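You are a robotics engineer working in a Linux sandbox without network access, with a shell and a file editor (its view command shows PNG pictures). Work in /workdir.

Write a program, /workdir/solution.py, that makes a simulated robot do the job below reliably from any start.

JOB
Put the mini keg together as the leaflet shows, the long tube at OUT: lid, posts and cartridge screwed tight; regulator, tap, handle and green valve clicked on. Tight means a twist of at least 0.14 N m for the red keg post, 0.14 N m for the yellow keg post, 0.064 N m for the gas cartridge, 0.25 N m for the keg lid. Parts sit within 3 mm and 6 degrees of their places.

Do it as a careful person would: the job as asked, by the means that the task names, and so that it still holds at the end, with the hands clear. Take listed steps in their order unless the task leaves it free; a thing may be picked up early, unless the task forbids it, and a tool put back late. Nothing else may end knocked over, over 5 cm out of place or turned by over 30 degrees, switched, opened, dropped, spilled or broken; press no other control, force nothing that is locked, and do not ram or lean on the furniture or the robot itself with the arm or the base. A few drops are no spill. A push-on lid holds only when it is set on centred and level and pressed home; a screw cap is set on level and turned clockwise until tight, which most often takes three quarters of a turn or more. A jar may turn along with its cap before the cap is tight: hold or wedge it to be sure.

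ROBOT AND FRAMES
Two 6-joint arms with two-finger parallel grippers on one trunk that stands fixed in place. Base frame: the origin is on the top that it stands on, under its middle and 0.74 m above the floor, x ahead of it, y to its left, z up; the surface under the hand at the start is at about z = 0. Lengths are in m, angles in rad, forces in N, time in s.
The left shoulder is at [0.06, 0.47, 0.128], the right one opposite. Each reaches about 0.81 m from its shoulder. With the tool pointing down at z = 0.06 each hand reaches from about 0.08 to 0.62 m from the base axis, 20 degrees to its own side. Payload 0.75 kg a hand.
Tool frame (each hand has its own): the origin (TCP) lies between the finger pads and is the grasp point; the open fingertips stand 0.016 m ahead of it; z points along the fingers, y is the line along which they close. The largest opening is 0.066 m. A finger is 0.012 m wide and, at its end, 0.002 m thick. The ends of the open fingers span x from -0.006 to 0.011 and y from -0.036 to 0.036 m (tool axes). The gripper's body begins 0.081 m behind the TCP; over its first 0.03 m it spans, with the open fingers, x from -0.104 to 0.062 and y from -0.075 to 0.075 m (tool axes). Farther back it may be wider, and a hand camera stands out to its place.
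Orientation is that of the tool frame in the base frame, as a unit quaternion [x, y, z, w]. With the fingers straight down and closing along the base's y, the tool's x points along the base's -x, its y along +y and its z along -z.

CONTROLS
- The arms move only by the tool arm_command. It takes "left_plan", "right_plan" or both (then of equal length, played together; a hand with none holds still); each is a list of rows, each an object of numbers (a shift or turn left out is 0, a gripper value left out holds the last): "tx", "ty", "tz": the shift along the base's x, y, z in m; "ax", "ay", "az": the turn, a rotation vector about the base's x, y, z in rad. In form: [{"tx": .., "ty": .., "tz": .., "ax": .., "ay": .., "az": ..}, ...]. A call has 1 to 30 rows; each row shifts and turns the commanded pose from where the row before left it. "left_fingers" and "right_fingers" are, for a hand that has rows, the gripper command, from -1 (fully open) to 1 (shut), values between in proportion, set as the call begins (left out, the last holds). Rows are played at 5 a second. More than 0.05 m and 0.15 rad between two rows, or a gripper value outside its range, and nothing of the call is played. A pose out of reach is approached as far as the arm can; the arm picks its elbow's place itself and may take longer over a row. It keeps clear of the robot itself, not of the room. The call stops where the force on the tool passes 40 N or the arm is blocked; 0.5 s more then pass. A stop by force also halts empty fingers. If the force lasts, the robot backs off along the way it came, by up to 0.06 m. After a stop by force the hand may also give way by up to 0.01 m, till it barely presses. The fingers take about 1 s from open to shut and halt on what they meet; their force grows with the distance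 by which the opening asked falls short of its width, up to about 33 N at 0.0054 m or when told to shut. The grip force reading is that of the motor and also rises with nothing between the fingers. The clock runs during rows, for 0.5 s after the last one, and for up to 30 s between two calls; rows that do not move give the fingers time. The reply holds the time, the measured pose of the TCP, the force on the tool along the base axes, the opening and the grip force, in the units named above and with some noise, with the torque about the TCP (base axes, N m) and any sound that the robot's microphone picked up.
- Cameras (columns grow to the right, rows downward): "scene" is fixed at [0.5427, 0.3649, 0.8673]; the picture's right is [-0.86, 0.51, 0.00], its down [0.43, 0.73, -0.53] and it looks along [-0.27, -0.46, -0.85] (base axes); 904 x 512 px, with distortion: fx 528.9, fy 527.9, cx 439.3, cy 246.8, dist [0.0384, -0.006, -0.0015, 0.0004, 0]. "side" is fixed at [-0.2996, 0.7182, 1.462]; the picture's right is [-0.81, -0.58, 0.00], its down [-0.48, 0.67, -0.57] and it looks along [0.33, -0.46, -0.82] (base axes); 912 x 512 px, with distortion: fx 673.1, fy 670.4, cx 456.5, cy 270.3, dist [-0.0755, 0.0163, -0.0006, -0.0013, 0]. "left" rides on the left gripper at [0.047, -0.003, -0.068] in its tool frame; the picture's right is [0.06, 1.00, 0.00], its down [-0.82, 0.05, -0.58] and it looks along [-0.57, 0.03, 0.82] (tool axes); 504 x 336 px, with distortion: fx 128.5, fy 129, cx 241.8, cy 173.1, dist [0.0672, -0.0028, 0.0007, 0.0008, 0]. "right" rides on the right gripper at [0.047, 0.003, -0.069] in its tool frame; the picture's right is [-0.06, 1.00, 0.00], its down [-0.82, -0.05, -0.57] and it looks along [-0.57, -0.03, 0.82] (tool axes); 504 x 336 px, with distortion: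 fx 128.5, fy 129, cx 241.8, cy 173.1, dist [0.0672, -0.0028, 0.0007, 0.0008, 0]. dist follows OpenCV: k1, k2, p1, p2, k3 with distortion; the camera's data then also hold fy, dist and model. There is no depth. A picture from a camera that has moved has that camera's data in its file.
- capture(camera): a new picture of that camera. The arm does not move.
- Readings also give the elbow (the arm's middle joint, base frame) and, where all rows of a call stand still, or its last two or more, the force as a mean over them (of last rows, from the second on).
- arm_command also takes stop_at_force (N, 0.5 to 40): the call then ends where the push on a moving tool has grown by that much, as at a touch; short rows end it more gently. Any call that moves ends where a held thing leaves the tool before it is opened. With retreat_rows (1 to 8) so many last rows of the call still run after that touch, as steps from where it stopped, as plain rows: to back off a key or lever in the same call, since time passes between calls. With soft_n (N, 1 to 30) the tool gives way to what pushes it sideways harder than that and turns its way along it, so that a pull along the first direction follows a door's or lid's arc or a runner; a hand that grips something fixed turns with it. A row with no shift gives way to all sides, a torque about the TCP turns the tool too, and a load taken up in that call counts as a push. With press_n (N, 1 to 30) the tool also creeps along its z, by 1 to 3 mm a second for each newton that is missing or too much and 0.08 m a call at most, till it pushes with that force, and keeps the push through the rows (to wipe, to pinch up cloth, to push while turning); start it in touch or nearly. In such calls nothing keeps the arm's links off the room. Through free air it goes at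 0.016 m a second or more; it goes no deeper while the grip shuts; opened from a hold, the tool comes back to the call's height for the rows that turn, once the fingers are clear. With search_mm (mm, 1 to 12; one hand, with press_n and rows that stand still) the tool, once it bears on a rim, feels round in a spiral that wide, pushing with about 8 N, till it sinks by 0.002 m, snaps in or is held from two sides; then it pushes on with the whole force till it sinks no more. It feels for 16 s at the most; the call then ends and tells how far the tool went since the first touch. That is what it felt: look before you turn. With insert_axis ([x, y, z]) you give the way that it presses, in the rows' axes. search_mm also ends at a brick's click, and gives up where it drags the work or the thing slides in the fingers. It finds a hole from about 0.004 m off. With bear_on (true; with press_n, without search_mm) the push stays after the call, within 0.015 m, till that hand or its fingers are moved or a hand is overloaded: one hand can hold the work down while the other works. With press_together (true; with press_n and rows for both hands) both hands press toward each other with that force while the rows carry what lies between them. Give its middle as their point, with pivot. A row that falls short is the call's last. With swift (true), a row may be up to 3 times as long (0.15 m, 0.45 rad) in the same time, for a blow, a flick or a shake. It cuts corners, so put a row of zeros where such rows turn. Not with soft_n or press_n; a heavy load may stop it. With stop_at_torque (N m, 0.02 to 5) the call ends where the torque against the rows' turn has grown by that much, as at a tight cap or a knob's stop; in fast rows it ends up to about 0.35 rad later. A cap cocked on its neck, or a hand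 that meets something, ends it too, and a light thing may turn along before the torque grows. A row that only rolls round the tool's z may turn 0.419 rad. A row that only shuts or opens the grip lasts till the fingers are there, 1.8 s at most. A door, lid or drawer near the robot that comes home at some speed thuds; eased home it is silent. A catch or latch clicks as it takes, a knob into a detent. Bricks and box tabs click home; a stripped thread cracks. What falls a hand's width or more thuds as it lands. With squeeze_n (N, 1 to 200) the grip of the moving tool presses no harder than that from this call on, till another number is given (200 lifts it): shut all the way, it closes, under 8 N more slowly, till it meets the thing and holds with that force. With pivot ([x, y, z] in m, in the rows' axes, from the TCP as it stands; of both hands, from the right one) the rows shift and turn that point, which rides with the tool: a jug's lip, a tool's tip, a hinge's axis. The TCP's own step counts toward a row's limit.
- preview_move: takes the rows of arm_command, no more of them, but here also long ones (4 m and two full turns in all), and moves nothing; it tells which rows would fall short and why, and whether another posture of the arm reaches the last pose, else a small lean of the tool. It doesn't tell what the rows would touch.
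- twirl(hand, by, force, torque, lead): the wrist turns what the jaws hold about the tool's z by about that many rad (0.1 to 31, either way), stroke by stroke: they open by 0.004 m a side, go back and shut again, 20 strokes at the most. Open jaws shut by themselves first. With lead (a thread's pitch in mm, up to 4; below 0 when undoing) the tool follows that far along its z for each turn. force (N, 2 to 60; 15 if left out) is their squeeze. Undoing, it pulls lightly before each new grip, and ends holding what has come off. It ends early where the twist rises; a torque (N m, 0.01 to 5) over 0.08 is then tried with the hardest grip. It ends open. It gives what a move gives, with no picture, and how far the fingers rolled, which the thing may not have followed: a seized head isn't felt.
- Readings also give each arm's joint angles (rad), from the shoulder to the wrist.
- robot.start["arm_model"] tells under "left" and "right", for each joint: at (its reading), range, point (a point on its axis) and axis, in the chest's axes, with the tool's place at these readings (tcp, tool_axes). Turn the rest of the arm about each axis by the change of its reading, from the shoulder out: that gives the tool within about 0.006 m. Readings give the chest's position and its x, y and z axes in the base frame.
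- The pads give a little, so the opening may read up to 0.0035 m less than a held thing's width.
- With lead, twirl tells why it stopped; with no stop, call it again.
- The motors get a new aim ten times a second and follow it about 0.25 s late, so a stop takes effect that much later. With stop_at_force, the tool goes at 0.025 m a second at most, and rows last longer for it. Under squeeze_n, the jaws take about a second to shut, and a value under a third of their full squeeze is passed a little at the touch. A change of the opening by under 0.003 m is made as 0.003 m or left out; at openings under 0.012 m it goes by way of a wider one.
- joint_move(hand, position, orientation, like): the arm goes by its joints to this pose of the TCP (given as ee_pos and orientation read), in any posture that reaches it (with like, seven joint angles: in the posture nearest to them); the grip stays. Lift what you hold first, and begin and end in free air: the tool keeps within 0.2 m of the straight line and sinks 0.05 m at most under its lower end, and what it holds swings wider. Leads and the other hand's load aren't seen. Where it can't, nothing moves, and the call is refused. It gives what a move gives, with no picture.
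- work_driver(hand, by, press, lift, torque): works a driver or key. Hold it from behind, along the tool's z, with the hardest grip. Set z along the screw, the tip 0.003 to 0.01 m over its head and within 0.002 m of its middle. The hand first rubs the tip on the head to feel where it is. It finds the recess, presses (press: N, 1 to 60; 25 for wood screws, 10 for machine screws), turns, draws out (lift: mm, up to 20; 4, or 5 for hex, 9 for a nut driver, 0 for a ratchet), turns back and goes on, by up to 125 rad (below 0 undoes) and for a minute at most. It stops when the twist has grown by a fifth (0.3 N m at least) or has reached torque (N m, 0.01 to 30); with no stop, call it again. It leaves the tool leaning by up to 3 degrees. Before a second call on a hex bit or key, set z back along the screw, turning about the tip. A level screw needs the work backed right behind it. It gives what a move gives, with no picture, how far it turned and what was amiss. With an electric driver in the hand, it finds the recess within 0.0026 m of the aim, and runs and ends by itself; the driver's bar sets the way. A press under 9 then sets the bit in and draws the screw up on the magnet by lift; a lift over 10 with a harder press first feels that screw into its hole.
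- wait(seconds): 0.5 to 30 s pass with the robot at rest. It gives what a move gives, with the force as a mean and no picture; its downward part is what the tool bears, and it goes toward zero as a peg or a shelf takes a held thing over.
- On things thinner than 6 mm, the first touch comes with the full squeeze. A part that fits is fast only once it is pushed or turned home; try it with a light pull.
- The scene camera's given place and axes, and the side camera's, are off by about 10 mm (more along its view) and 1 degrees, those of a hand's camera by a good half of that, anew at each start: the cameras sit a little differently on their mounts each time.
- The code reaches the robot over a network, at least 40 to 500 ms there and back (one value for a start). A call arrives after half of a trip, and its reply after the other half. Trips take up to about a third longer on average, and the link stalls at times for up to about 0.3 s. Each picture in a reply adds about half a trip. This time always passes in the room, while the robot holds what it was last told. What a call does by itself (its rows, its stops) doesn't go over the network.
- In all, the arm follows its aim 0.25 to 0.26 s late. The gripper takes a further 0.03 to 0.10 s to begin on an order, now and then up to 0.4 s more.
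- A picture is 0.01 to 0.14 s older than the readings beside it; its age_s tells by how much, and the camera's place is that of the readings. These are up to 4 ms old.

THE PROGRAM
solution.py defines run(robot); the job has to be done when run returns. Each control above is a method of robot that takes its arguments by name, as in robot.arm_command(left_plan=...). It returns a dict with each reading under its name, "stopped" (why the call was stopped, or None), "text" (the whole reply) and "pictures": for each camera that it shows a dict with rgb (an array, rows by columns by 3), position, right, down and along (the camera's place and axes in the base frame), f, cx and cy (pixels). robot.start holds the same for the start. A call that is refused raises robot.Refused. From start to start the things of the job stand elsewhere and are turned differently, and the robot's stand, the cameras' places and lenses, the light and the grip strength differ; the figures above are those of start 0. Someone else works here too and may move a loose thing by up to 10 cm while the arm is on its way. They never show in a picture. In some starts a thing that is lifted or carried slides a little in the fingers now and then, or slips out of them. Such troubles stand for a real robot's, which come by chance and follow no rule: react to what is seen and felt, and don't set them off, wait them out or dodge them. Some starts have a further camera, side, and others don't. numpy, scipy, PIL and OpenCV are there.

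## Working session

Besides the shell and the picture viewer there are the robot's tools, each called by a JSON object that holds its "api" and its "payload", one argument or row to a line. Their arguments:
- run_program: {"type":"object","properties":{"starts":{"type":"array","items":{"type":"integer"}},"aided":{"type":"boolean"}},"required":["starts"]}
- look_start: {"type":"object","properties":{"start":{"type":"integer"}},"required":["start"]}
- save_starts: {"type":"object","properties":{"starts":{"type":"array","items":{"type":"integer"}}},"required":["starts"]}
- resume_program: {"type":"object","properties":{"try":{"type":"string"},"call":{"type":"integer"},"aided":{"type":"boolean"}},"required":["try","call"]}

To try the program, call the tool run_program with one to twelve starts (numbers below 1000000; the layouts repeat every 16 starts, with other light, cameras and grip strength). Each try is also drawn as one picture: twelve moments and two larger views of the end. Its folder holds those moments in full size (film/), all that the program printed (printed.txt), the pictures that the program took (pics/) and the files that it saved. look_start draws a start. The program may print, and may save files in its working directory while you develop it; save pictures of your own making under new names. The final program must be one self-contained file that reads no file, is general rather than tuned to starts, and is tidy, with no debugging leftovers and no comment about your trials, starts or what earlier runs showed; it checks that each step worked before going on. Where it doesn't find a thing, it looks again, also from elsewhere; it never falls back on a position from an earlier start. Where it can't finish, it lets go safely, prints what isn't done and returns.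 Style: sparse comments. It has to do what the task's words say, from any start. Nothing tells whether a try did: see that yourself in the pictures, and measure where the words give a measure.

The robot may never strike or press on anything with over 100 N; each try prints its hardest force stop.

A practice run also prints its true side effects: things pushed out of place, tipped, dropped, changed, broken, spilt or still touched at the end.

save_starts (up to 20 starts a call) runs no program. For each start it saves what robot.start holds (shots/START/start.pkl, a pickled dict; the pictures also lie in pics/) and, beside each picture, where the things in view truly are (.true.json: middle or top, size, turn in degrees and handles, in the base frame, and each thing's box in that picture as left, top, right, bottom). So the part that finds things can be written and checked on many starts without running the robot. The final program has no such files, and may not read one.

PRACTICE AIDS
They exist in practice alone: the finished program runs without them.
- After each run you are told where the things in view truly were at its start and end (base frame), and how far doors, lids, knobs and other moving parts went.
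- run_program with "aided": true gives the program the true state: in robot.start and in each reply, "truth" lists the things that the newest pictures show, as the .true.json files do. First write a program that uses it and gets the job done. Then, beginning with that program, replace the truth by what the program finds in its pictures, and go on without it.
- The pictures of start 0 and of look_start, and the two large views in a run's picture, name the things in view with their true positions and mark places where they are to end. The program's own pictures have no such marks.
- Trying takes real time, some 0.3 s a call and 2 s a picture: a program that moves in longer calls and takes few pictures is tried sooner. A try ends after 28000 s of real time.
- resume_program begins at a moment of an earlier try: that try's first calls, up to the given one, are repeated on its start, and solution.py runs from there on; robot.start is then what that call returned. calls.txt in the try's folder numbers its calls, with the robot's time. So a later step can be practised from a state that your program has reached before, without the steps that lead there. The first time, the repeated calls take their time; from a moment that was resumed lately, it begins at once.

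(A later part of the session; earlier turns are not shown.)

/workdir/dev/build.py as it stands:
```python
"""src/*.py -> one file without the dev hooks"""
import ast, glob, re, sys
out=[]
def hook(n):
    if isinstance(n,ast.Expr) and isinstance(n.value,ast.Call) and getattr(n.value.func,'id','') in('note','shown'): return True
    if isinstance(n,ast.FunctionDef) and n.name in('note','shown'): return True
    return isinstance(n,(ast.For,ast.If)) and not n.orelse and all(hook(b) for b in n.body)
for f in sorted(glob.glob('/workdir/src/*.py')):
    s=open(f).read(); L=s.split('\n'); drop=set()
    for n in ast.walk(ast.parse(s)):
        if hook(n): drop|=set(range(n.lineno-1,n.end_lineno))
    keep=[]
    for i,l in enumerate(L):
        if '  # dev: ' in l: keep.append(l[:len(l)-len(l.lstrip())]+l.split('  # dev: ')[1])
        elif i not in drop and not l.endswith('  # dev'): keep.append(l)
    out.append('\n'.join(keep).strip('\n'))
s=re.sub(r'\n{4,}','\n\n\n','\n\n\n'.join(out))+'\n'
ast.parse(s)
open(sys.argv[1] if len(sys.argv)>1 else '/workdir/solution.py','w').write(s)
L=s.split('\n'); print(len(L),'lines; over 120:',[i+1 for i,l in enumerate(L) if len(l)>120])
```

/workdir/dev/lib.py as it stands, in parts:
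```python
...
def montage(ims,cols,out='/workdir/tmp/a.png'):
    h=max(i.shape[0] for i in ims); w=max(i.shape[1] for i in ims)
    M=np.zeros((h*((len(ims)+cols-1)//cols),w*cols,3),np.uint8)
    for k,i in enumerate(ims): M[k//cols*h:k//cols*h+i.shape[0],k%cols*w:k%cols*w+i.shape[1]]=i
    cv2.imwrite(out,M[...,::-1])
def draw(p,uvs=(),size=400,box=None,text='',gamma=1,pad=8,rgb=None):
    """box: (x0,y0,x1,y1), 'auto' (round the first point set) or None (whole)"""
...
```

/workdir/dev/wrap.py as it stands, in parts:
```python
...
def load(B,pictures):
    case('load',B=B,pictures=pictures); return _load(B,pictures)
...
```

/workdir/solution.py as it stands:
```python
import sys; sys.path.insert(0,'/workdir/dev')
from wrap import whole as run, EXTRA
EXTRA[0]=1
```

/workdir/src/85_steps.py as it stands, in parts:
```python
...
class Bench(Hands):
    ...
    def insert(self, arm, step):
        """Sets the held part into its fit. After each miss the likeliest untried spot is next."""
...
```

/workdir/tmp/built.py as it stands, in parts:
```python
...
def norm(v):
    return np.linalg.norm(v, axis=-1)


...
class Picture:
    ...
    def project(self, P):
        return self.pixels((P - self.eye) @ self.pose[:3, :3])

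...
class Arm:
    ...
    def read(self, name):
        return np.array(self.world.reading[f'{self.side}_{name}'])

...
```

```bash
cd /workdir && cat dev/brief.py dev/final.py; cat tmp/c1.py; ls tmp/cases | head; ls runs/048_start68 | head -30; df -h . | tail -1; du -sh runs
```

```text
"""brief.py RUN: one line per step (cost, pecks, sits), plus troubles"""
import re,sys,glob
for f in sorted(glob.glob('/workdir/runs/'+sys.argv[1]+'*/log.txt')):
    out=[]; cur=''; extra=False
    for l in open(f):
        w=l.split()
        if len(w)<2: continue
        if '====' in l:
            m=re.search(r'==== (.*) (left|right) cost (\S+) lean (\S+)',l); cur+=f' {m[1].split()[-1][:4] if m[1].split()[-1] not in ("tube","post") else m[1][:3]} {m[2][0]}{float(m[3]):.1f}'
        elif w[1]=='relay': cur+=' >'
        elif w[1]=='try': cur+=' '+('+' if w[-1]=='True' else '-')+re.search(r'to \[\S+ \S+ (\S+)\]',l)[1]
        elif w[1]=='SLID': cur+=f' S{float(w[2]):.0f}'
        elif w[1]=='EXTRA': extra=True
        elif w[1]=='sits': cur+=(' x' if extra else ' s')+re.search(r' (-?\d\.\d\d) ',l)[1]; extra=False
        elif w[1]=='stroke' and w[-1]=='True': cur+=' T'+','.join(x.split('/')[0] for x in w[2:-4][-3:])+'@'+w[-2]
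        elif w[1]=='TROUBLE': cur+=f' !!{w[0]}:'+' '.join(w[2:])[:60]+'!!'
        elif w[1]=='SEARCH': cur+=f' SEARCH({w[-1]})'
        elif w[1]=='SAVED': out.append(cur+f' #{w[0]}'); cur=''
        elif 'Error' in l or l.strip().startswith('File'): cur+=' '+l.strip()[:150]
    print(f[14:-8],'|'.join(out+[cur]))
"""last known truth of each part in the keg's frame (aided runs)"""
import sys; sys.path.insert(0,'/workdir/dev')
from lib import *
for run in sorted(glob.glob('/workdir/runs/'+sys.argv[1]+'*')):
    f=open(run+'/tape.pkl','rb'); seen={}; keg=None; vt=[]
    while True:
        try: c,k,r=pickle.load(f)
        except Exception: break
        if c!='capture' or not r.get('truth'): continue
        keg=next((t for t in r['truth'] if t['name']=='mini keg'),keg)
        for t in r['truth']:
            if t['name'] in NAMES and keg and t['centre'][2]>0.06:
                rel=turn(Z,-keg['yaw']*DEG)@(np.array(t['centre'])-[*keg['centre'][:2],0])
                seen[t['name']+('+' if 'poppet' in t['name'] and rel[0]>0 else '')]=(np.round(rel*1e3).astype(int).tolist(),t['tilt'],round((t['yaw']-keg['yaw']+180)%360-180))
    print(run[14:],'; '.join(f'{n.split()[-1] if "poppet" not in n else n[-7:]} {p} t{t:.0f}'+(f' y{y}' if n in('gas regulator','tap coupler') else '') for n,(p,t,y) in seen.items()))
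import sys; sys.path.insert(0,'/workdir/dev')
from lib import *
import lib; lib.note=lambda *a:None
rows=[]
for d in sorted(glob.glob('tmp/cases/047*')):
    grip0=None
    for f in sorted(glob.glob(d+'/*_load.pkl')):
        S=undump(f); B=S['B']; P=S['pictures']; arm=P[-1].arm; plan=arm.plan; kind=arm.load.kind; tool=P[-1].tool
        key=(kind.name,plan.origin.tobytes())
        if grip0 is None or grip0[0]!=key: grip0=(key,plan.grip)
        if len(P)<2: continue
        tk=[t for t in S['truth'] if t['name']=='mini keg']; tp=[t for t in S['truth'] if NAMES.get(t['name']) is kind]
        if not tk or not tp: continue
        T=tool@grip0[1]; tp=min(tp,key=lambda t:norm(carry(T,kind.middle)-t['centre']))
        keg=Fit([P[-1]],B.keg_edges,B.keg.pose,arm.load.seat[:3,3],KEG_DOUBT,(3,2,1.5)).pose
        true=np.array(tp['centre'])-np.array(tk[0]['centre'])*[1,1,0]
        true=turn(Z,-tk[0]['yaw']*DEG)@true
        edges=edges_of(kind,blockers_of(B.near(T[:3,3],[arm.load],0.03))); axes=T[:3,:3]@plan.axes; about=carry(grip0[1],plan.point)
        fit=Fit(P,edges,T,plan.point,np.sqrt(HELD_DOUBT*SLID_DOUBT),(2.5,2,1.5),axes,(0.1*MM,0.001))
        x,z,tilt=grid(span(9,1.5)*MM,span(9,1.5)*MM,span(24,3)*DEG).T
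        moves=tool@shift(x,0,z)@frame(turn(Y,tilt),about)@frame(p=-about)@inverse(tool)
        slid=max((Fit(P,edges,T,plan.point,SLID_DOUBT,(2,1.5,1.5),axes,start=s) for s in likeliest(P,edges,T,moves)),key=lambda f:f.score)
        seat=arm.load.seat[:3,3]
        def err(X):
            c=carry(X,(kind.skin.min(0)+kind.skin.max(0))/2)
            return np.r_[(inverse(flat_pose(keg))[:3,:3]@(c-carry(keg,seat))+seat-true)*1e3, angle_between(X[:3,2],UP)/DEG-tp['tilt']]
        rows.append((f[10:26],kind.name,err(T),err(fit.pose),err(slid.pose),fit.score,slid.score,difference(grip0[1],inverse(tool)@slid.pose,about)))
pickle.dump(rows,open('tmp/c1.pkl','wb'))
047_start60
047_start61
047_start62
047_start63
calls.txt
cases
film
film.png
log.txt
my
pics
printed.txt
solution.py
src
state0.pkl
state1.pkl
state10.pkl
state11.pkl
state12.pkl
state13.pkl
state2.pkl
state3.pkl
state4.pkl
state5.pkl
state6.pkl
state7.pkl
state8.pkl
state9.pkl
tape.pkl
/dev/vda        252G  6.8G   75G   9% /
5.0G	runs
```

```bash
cd /workdir && cp solution.py dev/entry.py && python dev/build.py && cp solution.py tmp/built_049.py && python -c "import solution"
```

```text
2378 lines; over 120: [442, 471, 644, 703, 1967, 2084]
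```

{"api": "run_program", "payload": {
  "starts": [70,71]
}}

```text
start 70: the program ran to its end; ended at 1853 s after 1109 calls; force stops 0; side effects: none; picture: runs/049_start70/film.png
truly, at the start (base frame, m): mini keg middle [0.349, -0.107, 0.063], turned -88.0 degrees; short dip tube middle [0.303, 0.155, 0.018], turned -27.0 degrees; long dip tube middle [0.454, 0.134, 0.057], turned -91.0 degrees; poppet valve middle [0.223, 0.139, 0.013], turned 0.0 degrees; poppet valve middle [0.492, -0.205, 0.013], turned 148.0 degrees; lid gasket middle [0.522, -0.427, 0.003], turned -64.0 degrees; keg lid middle [0.342, -0.308, 0.007], turned 9.0 degrees; relief valve middle [0.395, -0.435, 0.009], turned 72.0 degrees; red keg post middle [0.363, 0.064, 0.013], turned 130.0 degrees; yellow keg post middle [0.176, -0.19, 0.013], turned 10.0 degrees; gas regulator middle [0.2, -0.115, 0.014], turned -63.0 degrees; tap coupler middle [0.256, -0.387, 0.01], turned -140.0 degrees; tap handle middle [0.423, -0.33, 0.011], turned -46.0 degrees; gas cartridge middle [0.152, -0.023, 0.009], turned -37.0 degrees; pear brew jar middle [0.482, 0.532, 0.061], turned -90.0 degrees; white plug middle [0.359, 0.431, 0.006], turned -180.0 degrees
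truly, at the end (base frame, m): mini keg middle [0.346, -0.108, 0.063], turned -87.0 degrees; short dip tube middle [0.344, -0.05, 0.108], turned -42.0 degrees; long dip tube middle [0.349, -0.166, 0.073], turned 6.0 degrees; poppet valve middle [0.343, -0.05, 0.132], turned -88.0 degrees; poppet valve middle [0.349, -0.166, 0.132], turned -179.0 degrees; lid gasket middle [0.346, -0.108, 0.115], turned -152.0 degrees; keg lid middle [0.346, -0.108, 0.125], turned 28.0 degrees; relief valve middle [0.346, -0.108, 0.136], turned -37.0 degrees; red keg post middle [0.344, -0.05, 0.129], turned 153.0 degrees; yellow keg post middle [0.349, -0.166, 0.129], turned -58.0 degrees; gas regulator middle [0.34, -0.05, 0.152], turned -86.0 degrees; tap coupler middle [0.331, -0.167, 0.149], turned -86.0 degrees; tap handle middle [0.349, -0.166, 0.183], turned -125.0 degrees; gas cartridge middle [0.344, -0.05, 0.191], turned 158.0 degrees; white plug middle [0.359, 0.431, 0.006], turned -180.0 degrees; pear brew jar middle [0.482, 0.532, 0.061], turned -90.0 degrees

start 71: the program ran to its end; ended at 1817 s after 936 calls; force stops 0; side effects: none; picture: runs/049_start71/film.png
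truly, at the start (base frame, m): mini keg middle [0.274, -0.083, 0.063], turned -166.0 degrees; short dip tube middle [0.278, 0.226, 0.018], turned -1.0 degrees; long dip tube middle [0.408, 0.211, 0.057], turned -87.0 degrees; poppet valve middle [0.43, 0.239, 0.013], turned -162.0 degrees; poppet valve middle [0.428, -0.24, 0.013], turned 77.0 degrees; lid gasket middle [0.109, -0.243, 0.003], turned 162.0 degrees; keg lid middle [0.228, -0.303, 0.007], turned -94.0 degrees; relief valve middle [0.457, -0.106, 0.009], turned -90.0 degrees; red keg post middle [0.298, 0.09, 0.013], turned 16.0 degrees; yellow keg post middle [0.129, -0.066, 0.013], turned -179.0 degrees; gas regulator middle [0.143, 0.264, 0.014], turned -63.0 degrees; tap coupler middle [0.301, -0.416, 0.01], turned -17.0 degrees; tap handle middle [0.342, -0.304, 0.011], turned 130.0 degrees; gas cartridge middle [0.163, 0.066, 0.009], turned 168.0 degrees; tube block middle [0.412, 0.157, 0.011], turned -87.0 degrees; valve block middle [0.428, -0.2, 0.008], turned -90.0 degrees
truly, at the end (base frame, m): mini keg middle [0.274, -0.083, 0.063], turned -166.0 degrees; short dip tube middle [0.33, -0.069, 0.108], turned -166.0 degrees; long dip tube middle [0.217, -0.097, 0.073], turned -26.0 degrees; poppet valve middle [0.338, -0.087, 0.117], turned -158.0 degrees; poppet valve middle [0.33, -0.069, 0.132], turned 92.0 degrees; lid gasket middle [0.274, -0.082, 0.115], turned 144.0 degrees; keg lid middle [0.274, -0.083, 0.125], turned 161.0 degrees; relief valve middle [0.274, -0.083, 0.137], turned -13.0 degrees; red keg post middle [0.298, 0.09, 0.013], turned 16.0 degrees; yellow keg post middle [0.129, -0.066, 0.013], turned -179.0 degrees; gas regulator middle [0.143, 0.264, 0.014],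 turned -63.0 degrees; tap coupler middle [0.301, -0.416, 0.01], turned -17.0 degrees; tap handle middle [0.342, -0.304, 0.011], turned 130.0 degrees; gas cartridge middle [0.163, 0.066, 0.009], turned 168.0 degrees; white lead middle [0.329, 0.384, 0.003]; white plug middle [0.309, 0.481, 0.006], turned 180.0 degrees
Stopped: the poppet was not found. Not done: poppet, red post, yellow post, regulator, tap, cartridge, handle
```

View /workdir/runs/049_start71/film.png

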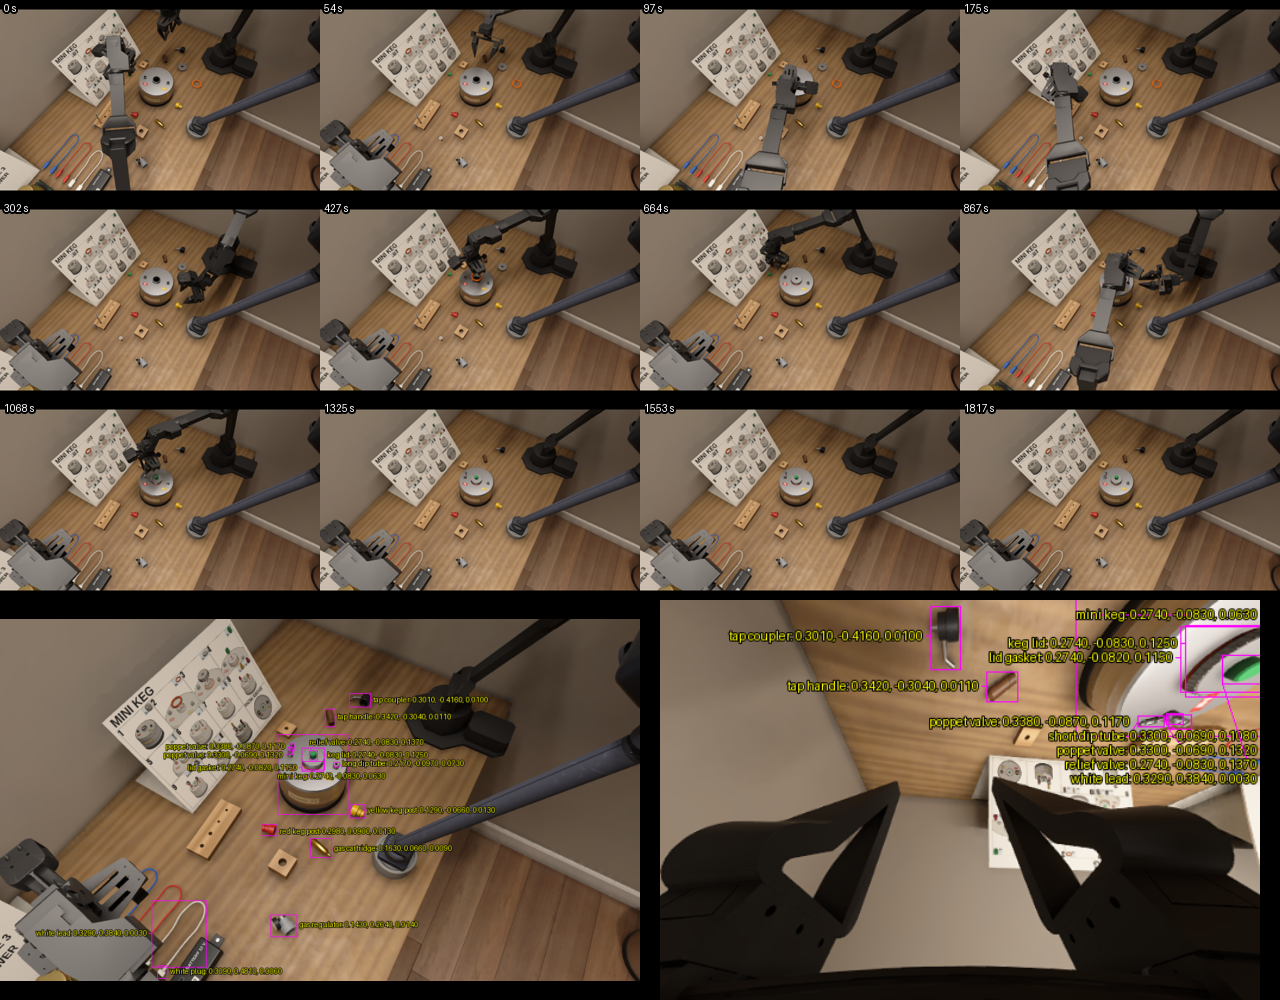

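```bash
cd /workdir && ls runs/049_start71 runs/049_start71/pics | head -20; ls runs/049_start71/pics | wc -l; sed -n 1,5p runs/049_start71/calls.txt | cut -c1-250; cat dev/sheet.py; cat dev/log.sh
```

```text
runs/049_start71:
calls.txt
film
film.png
pics
printed.txt
solution.py

runs/049_start71/pics:
000_left.json
000_left.png
000_right.json
000_right.png
000_scene.json
000_scene.png
000_side.json
000_side.png
001_right.json
001_right.png
002_left.json
714
1 0.1 s capture
2 0.4 s capture
3 1.4 s joint_move
4 4.5 s arm_command
5 5.4 s joint_move
import sys; sys.path.insert(0,'/workdir/dev')
from lib import *
# usage: sheet.py rundir [from [to [pattern]]]
run=glob.glob('/workdir/runs/'+sys.argv[1]+'*')[0]; a=int(sys.argv[2]) if len(sys.argv)>2 else 0; b=int(sys.argv[3]) if len(sys.argv)>3 else 99999
fs=[f for f in sorted(glob.glob(run+'/my/*'+(sys.argv[4] if len(sys.argv)>4 else '')+'*.png')) if a<=int(os.path.basename(f)[:4])<=b][:15]
if fs: montage([cv2.imread(f)[...,::-1] for f in fs],3 if len(fs)>4 else 2); print(len(fs))
#!/bin/bash
cat /workdir/runs/$1*/log.txt | sed 's/keg \[[^]]*\] -[0-9.]* 0 *$//; s/\.0\b//g; s/\.00\b//g' | cut -c1-${2:-600}
```

```bash
cd /workdir && awk '$4=="capture"{n++} {print $0, ($4=="capture"? "pic " n : "")}' runs/049_start71/calls.txt | awk '$2>930 && $2<1200' | awk '{printf "%s:%s:%s%s  ", $1,$2,substr($4,1,3),$6}'; cat runs/049_start71/pics/200_*.json | head -c 900
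```

```text
483:931.2:arm  484:936.5:arm  485:936.7:cap154  486:936.9:cap155  487:939.2:arm  488:939.4:cap156  489:939.6:cap157  490:941.4:arm  491:942.4:arm  492:943.5:arm  493:944.5:arm  494:945.6:arm  495:946.6:arm  496:947.9:arm  497:949.1:arm  498:950.4:arm  499:950.6:cap158  500:950.8:cap159  501:952.3:arm  502:953.3:arm  503:955.4:arm  504:955.5:cap160  505:955.7:cap161  506:957.1:arm  507:958.3:arm  508:960.3:arm  509:961.4:arm  510:965.4:arm  511:971.3:arm  512:971.4:cap162  513:972.6:joi  514:976.3:arm  515:979.8:arm  516:979.9:cap163  517:985.2:arm  518:985.3:cap164  519:988.8:arm  520:988.9:cap165  521:990.9:arm  522:991.1:cap166  523:994.3:arm  524:994.4:cap167  525:999.4:arm  526:999.5:cap168  527:1008.4:arm  528:1008.5:cap169  529:1010.3:arm  530:1010.4:cap170  531:1012.4:arm  532:1012.6:cap171  533:1013.8:arm  534:1014.9:arm  535:1016.6:arm  536:1017.6:arm  537:1018.8:arm  538:1020.9:arm  539:1021.0:cap172  540:1025.3:arm  541:1030.5:arm  542:1030.7:cap173  543:1030.9:cap174  544:1033.1:arm  545:1033.3:cap175  546:1033.5:cap176  547:1035.2:arm  548:1036.4:arm  549:1037.4:arm  550:1038.5:arm  551:1039.5:arm  552:1040.8:arm  553:1042.0:arm  554:1043.2:arm  555:1043.4:cap177  556:1043.6:cap178  557:1045.3:arm  558:1046.6:arm  559:1047.9:arm  560:1048.9:arm  561:1050.0:arm  562:1051.2:arm  563:1052.2:arm  564:1053.3:arm  565:1054.5:arm  566:1055.8:arm  567:1057.0:arm  568:1058.4:arm  569:1058.5:cap179  570:1058.7:cap180  571:1060.2:arm  572:1061.3:arm  573:1063.3:arm  574:1063.5:cap181  575:1063.7:cap182  576:1068.4:arm  577:1068.5:cap183  578:1072.3:arm  579:1072.5:cap184  580:1075.0:arm  581:1075.2:cap185  582:1077.1:arm  583:1077.2:cap186  584:1079.8:arm  585:1079.9:cap187  586:1084.5:arm  587:1084.6:cap188  588:1088.1:arm  589:1088.3:cap189  590:1091.9:arm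  591:1092.0:cap190  592:1098.8:arm  593:1099.0:cap191  594:1101.5:arm  595:1101.7:cap192  596:1105.2:arm  597:1105.3:cap193  598:1108.5:arm  599:1108.6:cap194  600:1113.3:arm  601:1113.4:cap195  602:1115.9:arm  603:1116.0:cap196  604:1118.6:arm  605:1118.7:cap197  606:1123.3:arm  607:1123.4:cap198  608:1126.9:arm  609:1127.1:cap199  610:1130.6:arm  611:1130.7:cap200  612:1136.2:arm  613:1136.4:cap201  614:1141.3:arm  615:1147.1:arm  616:1147.2:cap202  617:1151.6:arm  618:1151.7:cap203  619:1155.8:arm  620:1156.0:cap204  621:1162.4:arm  622:1163.5:arm  623:1165.1:arm  624:1165.3:cap205  625:1165.7:cap206  626:1169.8:arm  627:1169.9:cap207  628:1172.5:arm  629:1172.6:cap208  630:1174.8:arm  631:1174.9:cap209  632:1178.4:arm  633:1178.6:cap210  634:1183.8:arm  635:1183.9:cap211  636:1189.7:arm  637:1189.9:cap212  638:1194.0:arm  639:1194.1:cap213  640:1197.9:arm  641:1198.0:cap214  cat: 'runs/049_start71/pics/200_*.json': No such file or directory
```

```bash
cd /workdir && cat > dev/raw.py <<'EOF'
"""raw.py RUN n n n ... : crops of the raw pictures (hand cameras) round a base point given as @x,y,z (mm)"""
import sys; sys.path.insert(0,'/workdir/dev')
from lib import *
run=glob.glob('/workdir/runs/'+sys.argv[1]+'*')[0]; ims=[]; at=None; R=0.04
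for a in sys.argv[2:]:
    if a[0]=='@': v=[float(x) for x in a[1:].split(',')]; at=np.array(v[:3])*MM; R=v[3]*MM if len(v)>3 else R; continue
    f=glob.glob(f'{run}/pics/{int(a):03}_*.png')[0]; d=json.load(open(f[:-4]+'.json')); d['rgb']=cv2.imread(f)[...,::-1].copy()
    d.setdefault('f',d.get('fx')); p=Picture(d); box=None
    if at is not None:
        c=p.project(at); r=max(R/norm(at-p.eye)*p.focal[0]*1.2,25); box=np.r_[c-r,c+r]
    ims.append(draw(p,(),320,box,os.path.basename(f)[:-4]))
montage(ims,4)
EOF
cat runs/049_start71/pics/542_*.json | head -c 600; python dev/raw.py 049_start71 @217,-97,135,45 542 543 545 546 555 556 569 570 574 575 577 579
```

```text
cat: 'runs/049_start71/pics/542_*.json': No such file or directory
Traceback (most recent call last):
  File "/workdir/dev/raw.py", line 7, in <module>
    f=glob.glob(f'{run}/pics/{int(a):03}_*.png')[0]; d=json.load(open(f[:-4]+'.json')); d['rgb']=cv2.imread(f)[...,::-1].copy()
      ~~~~~~~~~~~~~~~~~~~~~~~~~~~~~~~~~~~~~~~~~~^^^
IndexError: list index out of range
```

View /workdir/tmp/a.png

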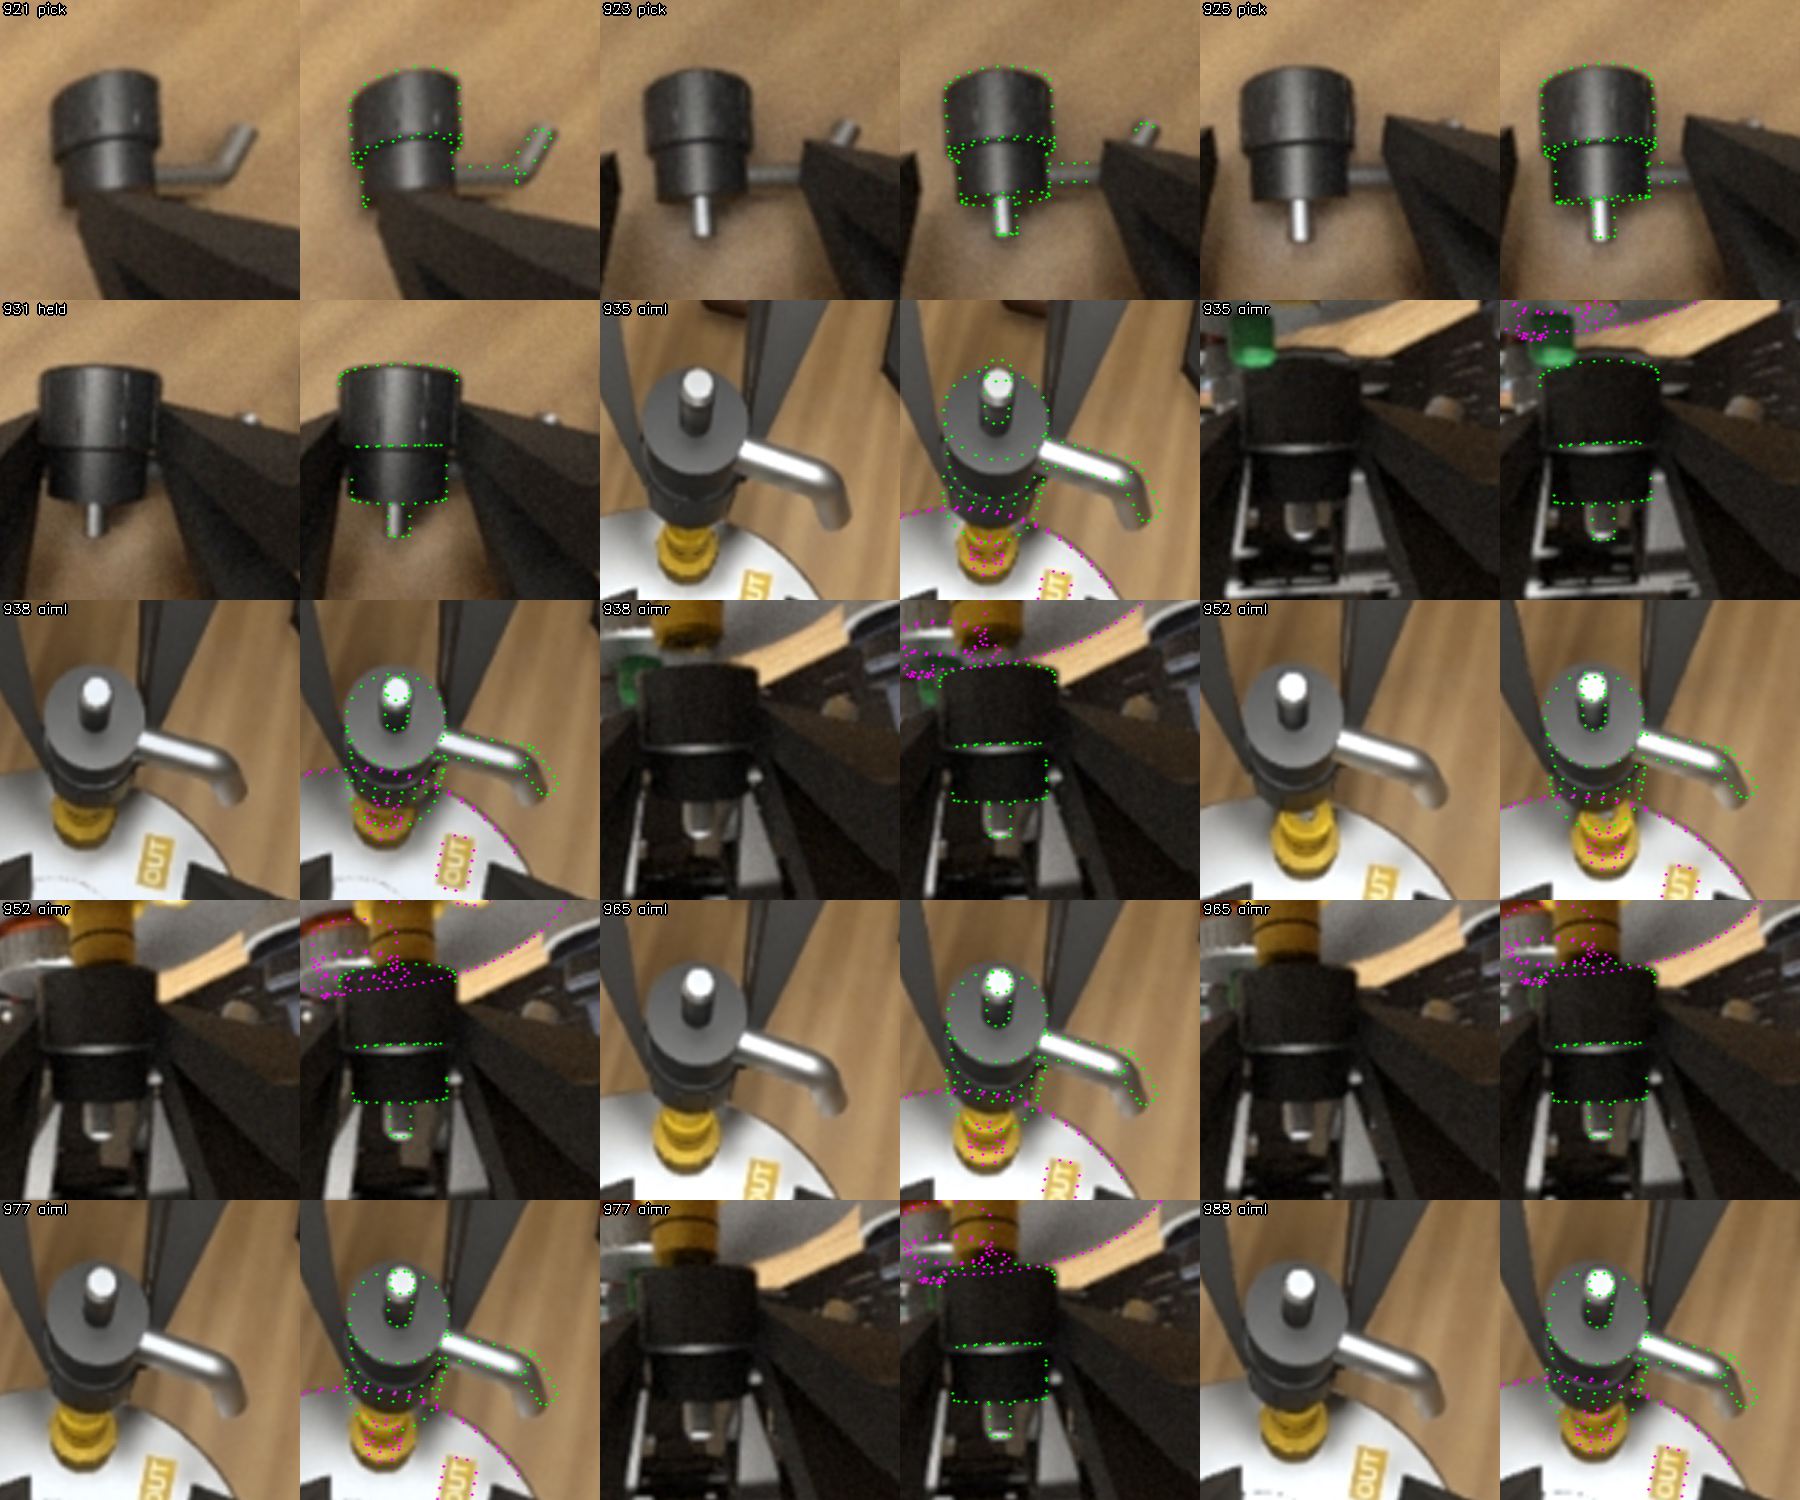

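```bash
cd /workdir && ls runs/049_start71/pics | sed -n '340,348p' | tr '\n' ' '; python dev/raw.py 049_start71 @217,-97,135,45 173 174 175 176 177 178 179 180 181 182 183 184
```

```text
573_right.png 575_right.json 575_right.png 577_right.json 577_right.png 579_right.json 579_right.png 581_right.json 581_right.png Traceback (most recent call last):
  File "/workdir/dev/raw.py", line 7, in <module>
    f=glob.glob(f'{run}/pics/{int(a):03}_*.png')[0]; d=json.load(open(f[:-4]+'.json')); d['rgb']=cv2.imread(f)[...,::-1].copy()
      ~~~~~~~~~~~~~~~~~~~~~~~~~~~~~~~~~~~~~~~~~~^^^
IndexError: list index out of range
```

View /workdir/tmp/a.png

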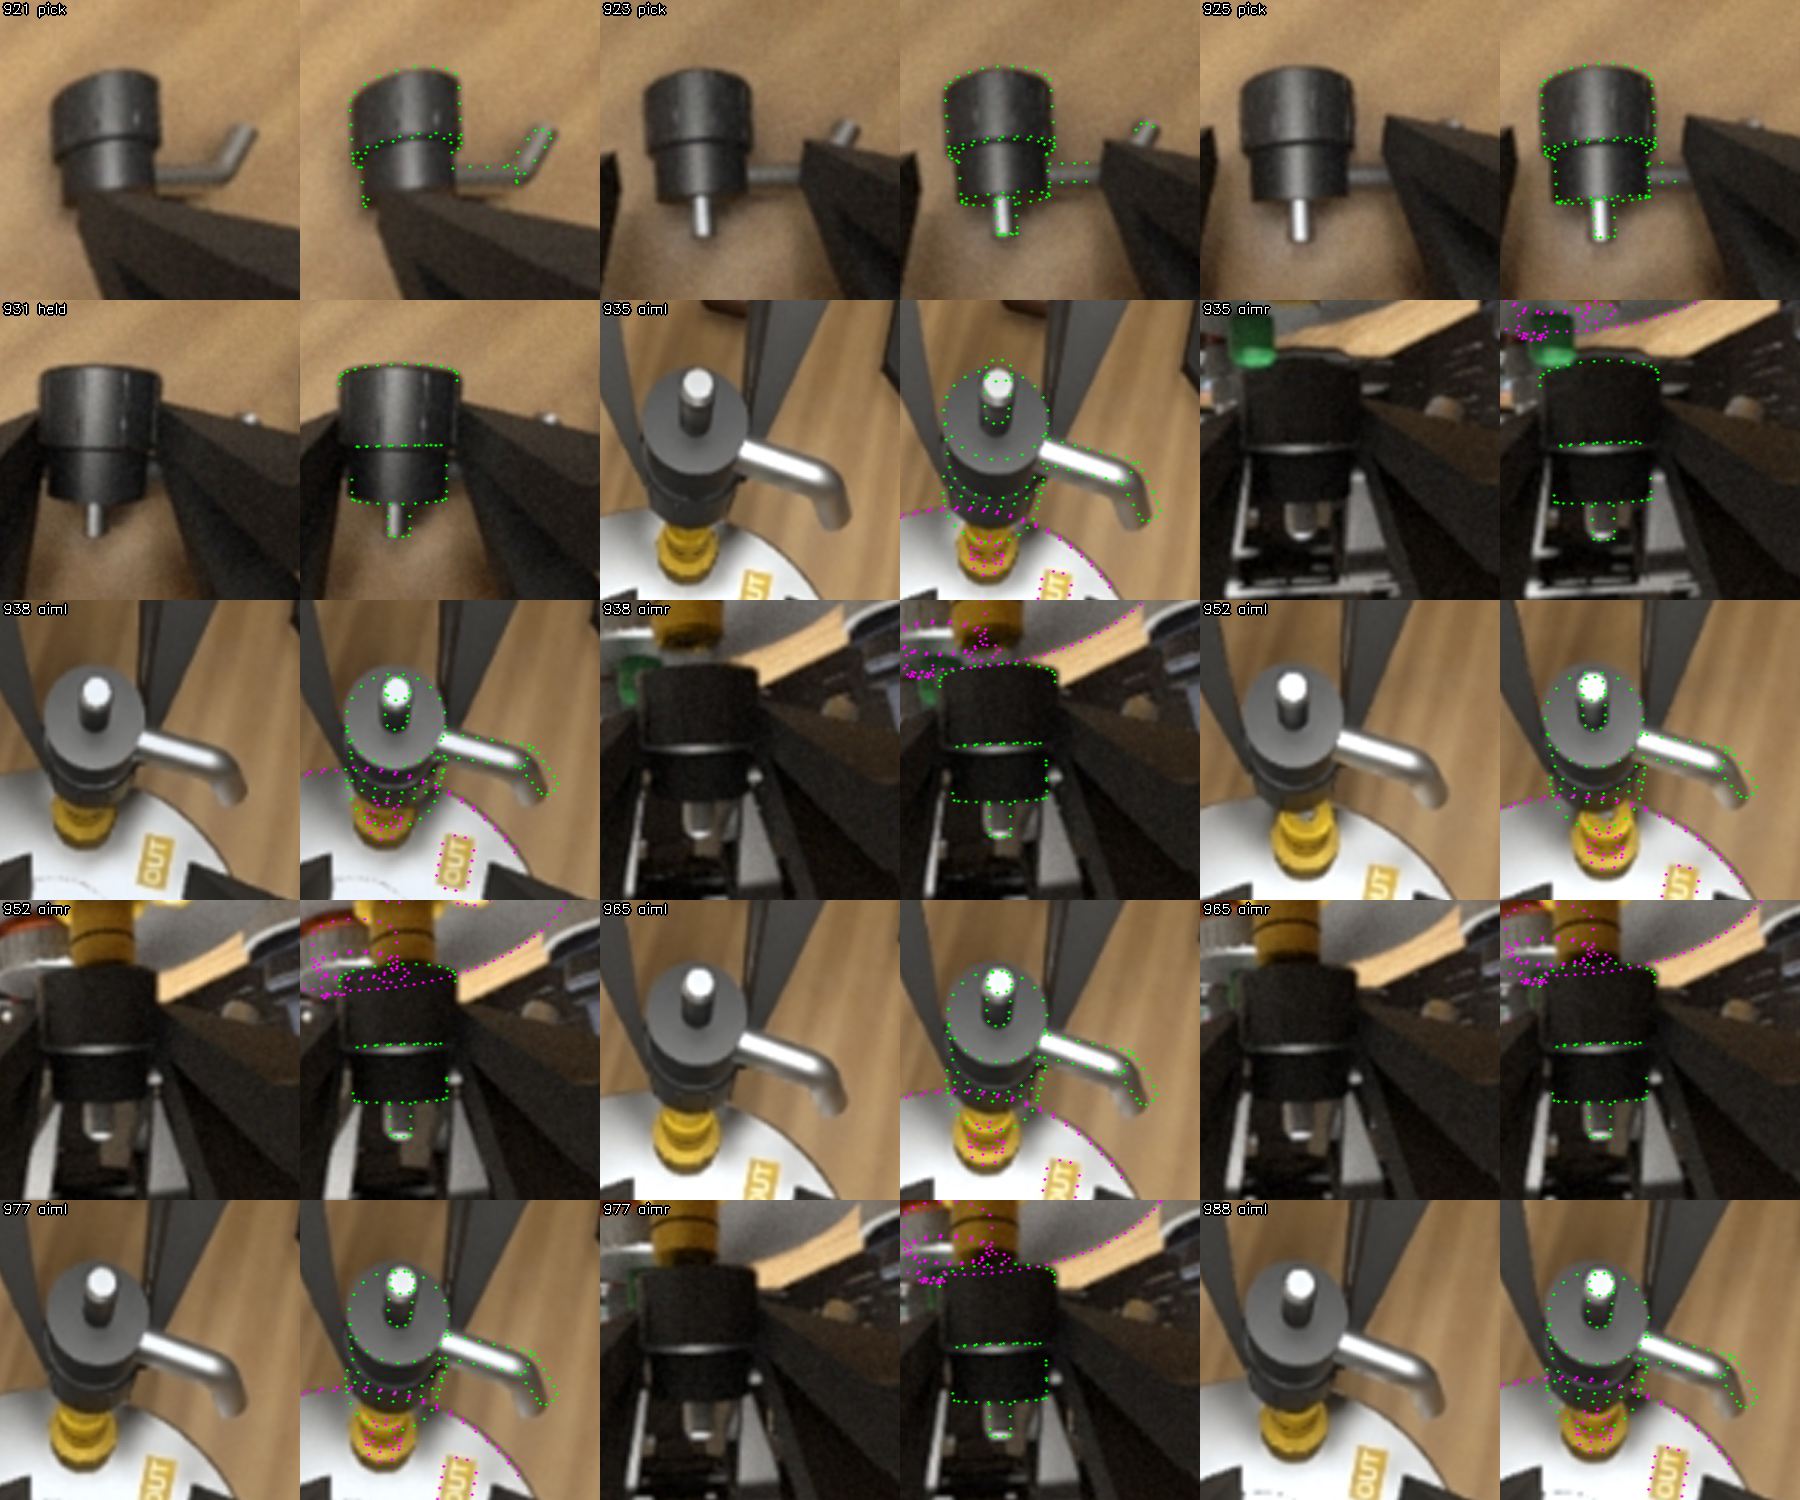

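```bash
cd /workdir && python - <<'EOF'
import re
s=open('dev/raw.py').read()
s=s.replace("ims=[];","caps=[int(l.split()[0]) for l in open(run+'/calls.txt') if 'capture' in l]; fs=dict(zip(caps,sorted([f for f in glob.glob(run+'/pics/*.png') if not os.path.basename(f).startswith('000')],key=lambda f:int(os.path.basename(f).split('_')[0])))); ims=[];")
s=s.replace("f=glob.glob(f'{run}/pics/{int(a):03}_*.png')[0];","f=fs[int(a)];").replace("os.path.basename(f)[:-4]))","a+os.path.basename(f)[3:-4]))")
open('dev/raw.py','w').write(s)
EOF
grep -c capture runs/049_start71/calls.txt; ls runs/049_start71/pics/*.png | wc -l; rm tmp/a.png; python dev/raw.py 049_start71 @217,-97,135,45 542 543 545 546 555 556 569 570 574 575 577 579 && echo ok
```

```text
353
357
ok
```

View /workdir/tmp/a.png

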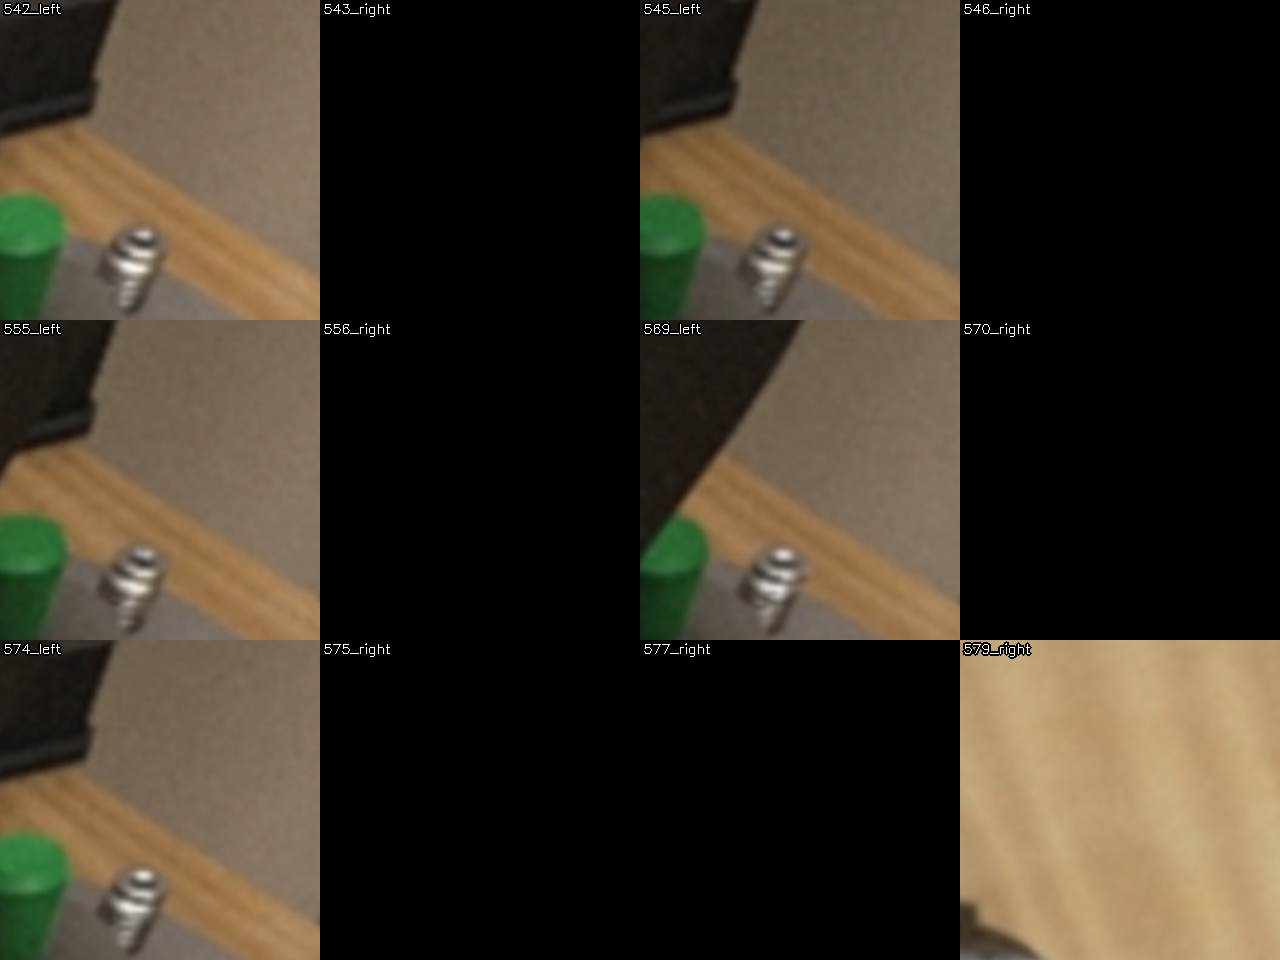

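```bash
cd /workdir && rm tmp/a.png; python dev/raw.py 049_start71 @330,-69,135,55 488 489 499 500 504 505 512 516 518 520 542 543 569 570 574 575 && echo ok
```

```text
ok
```

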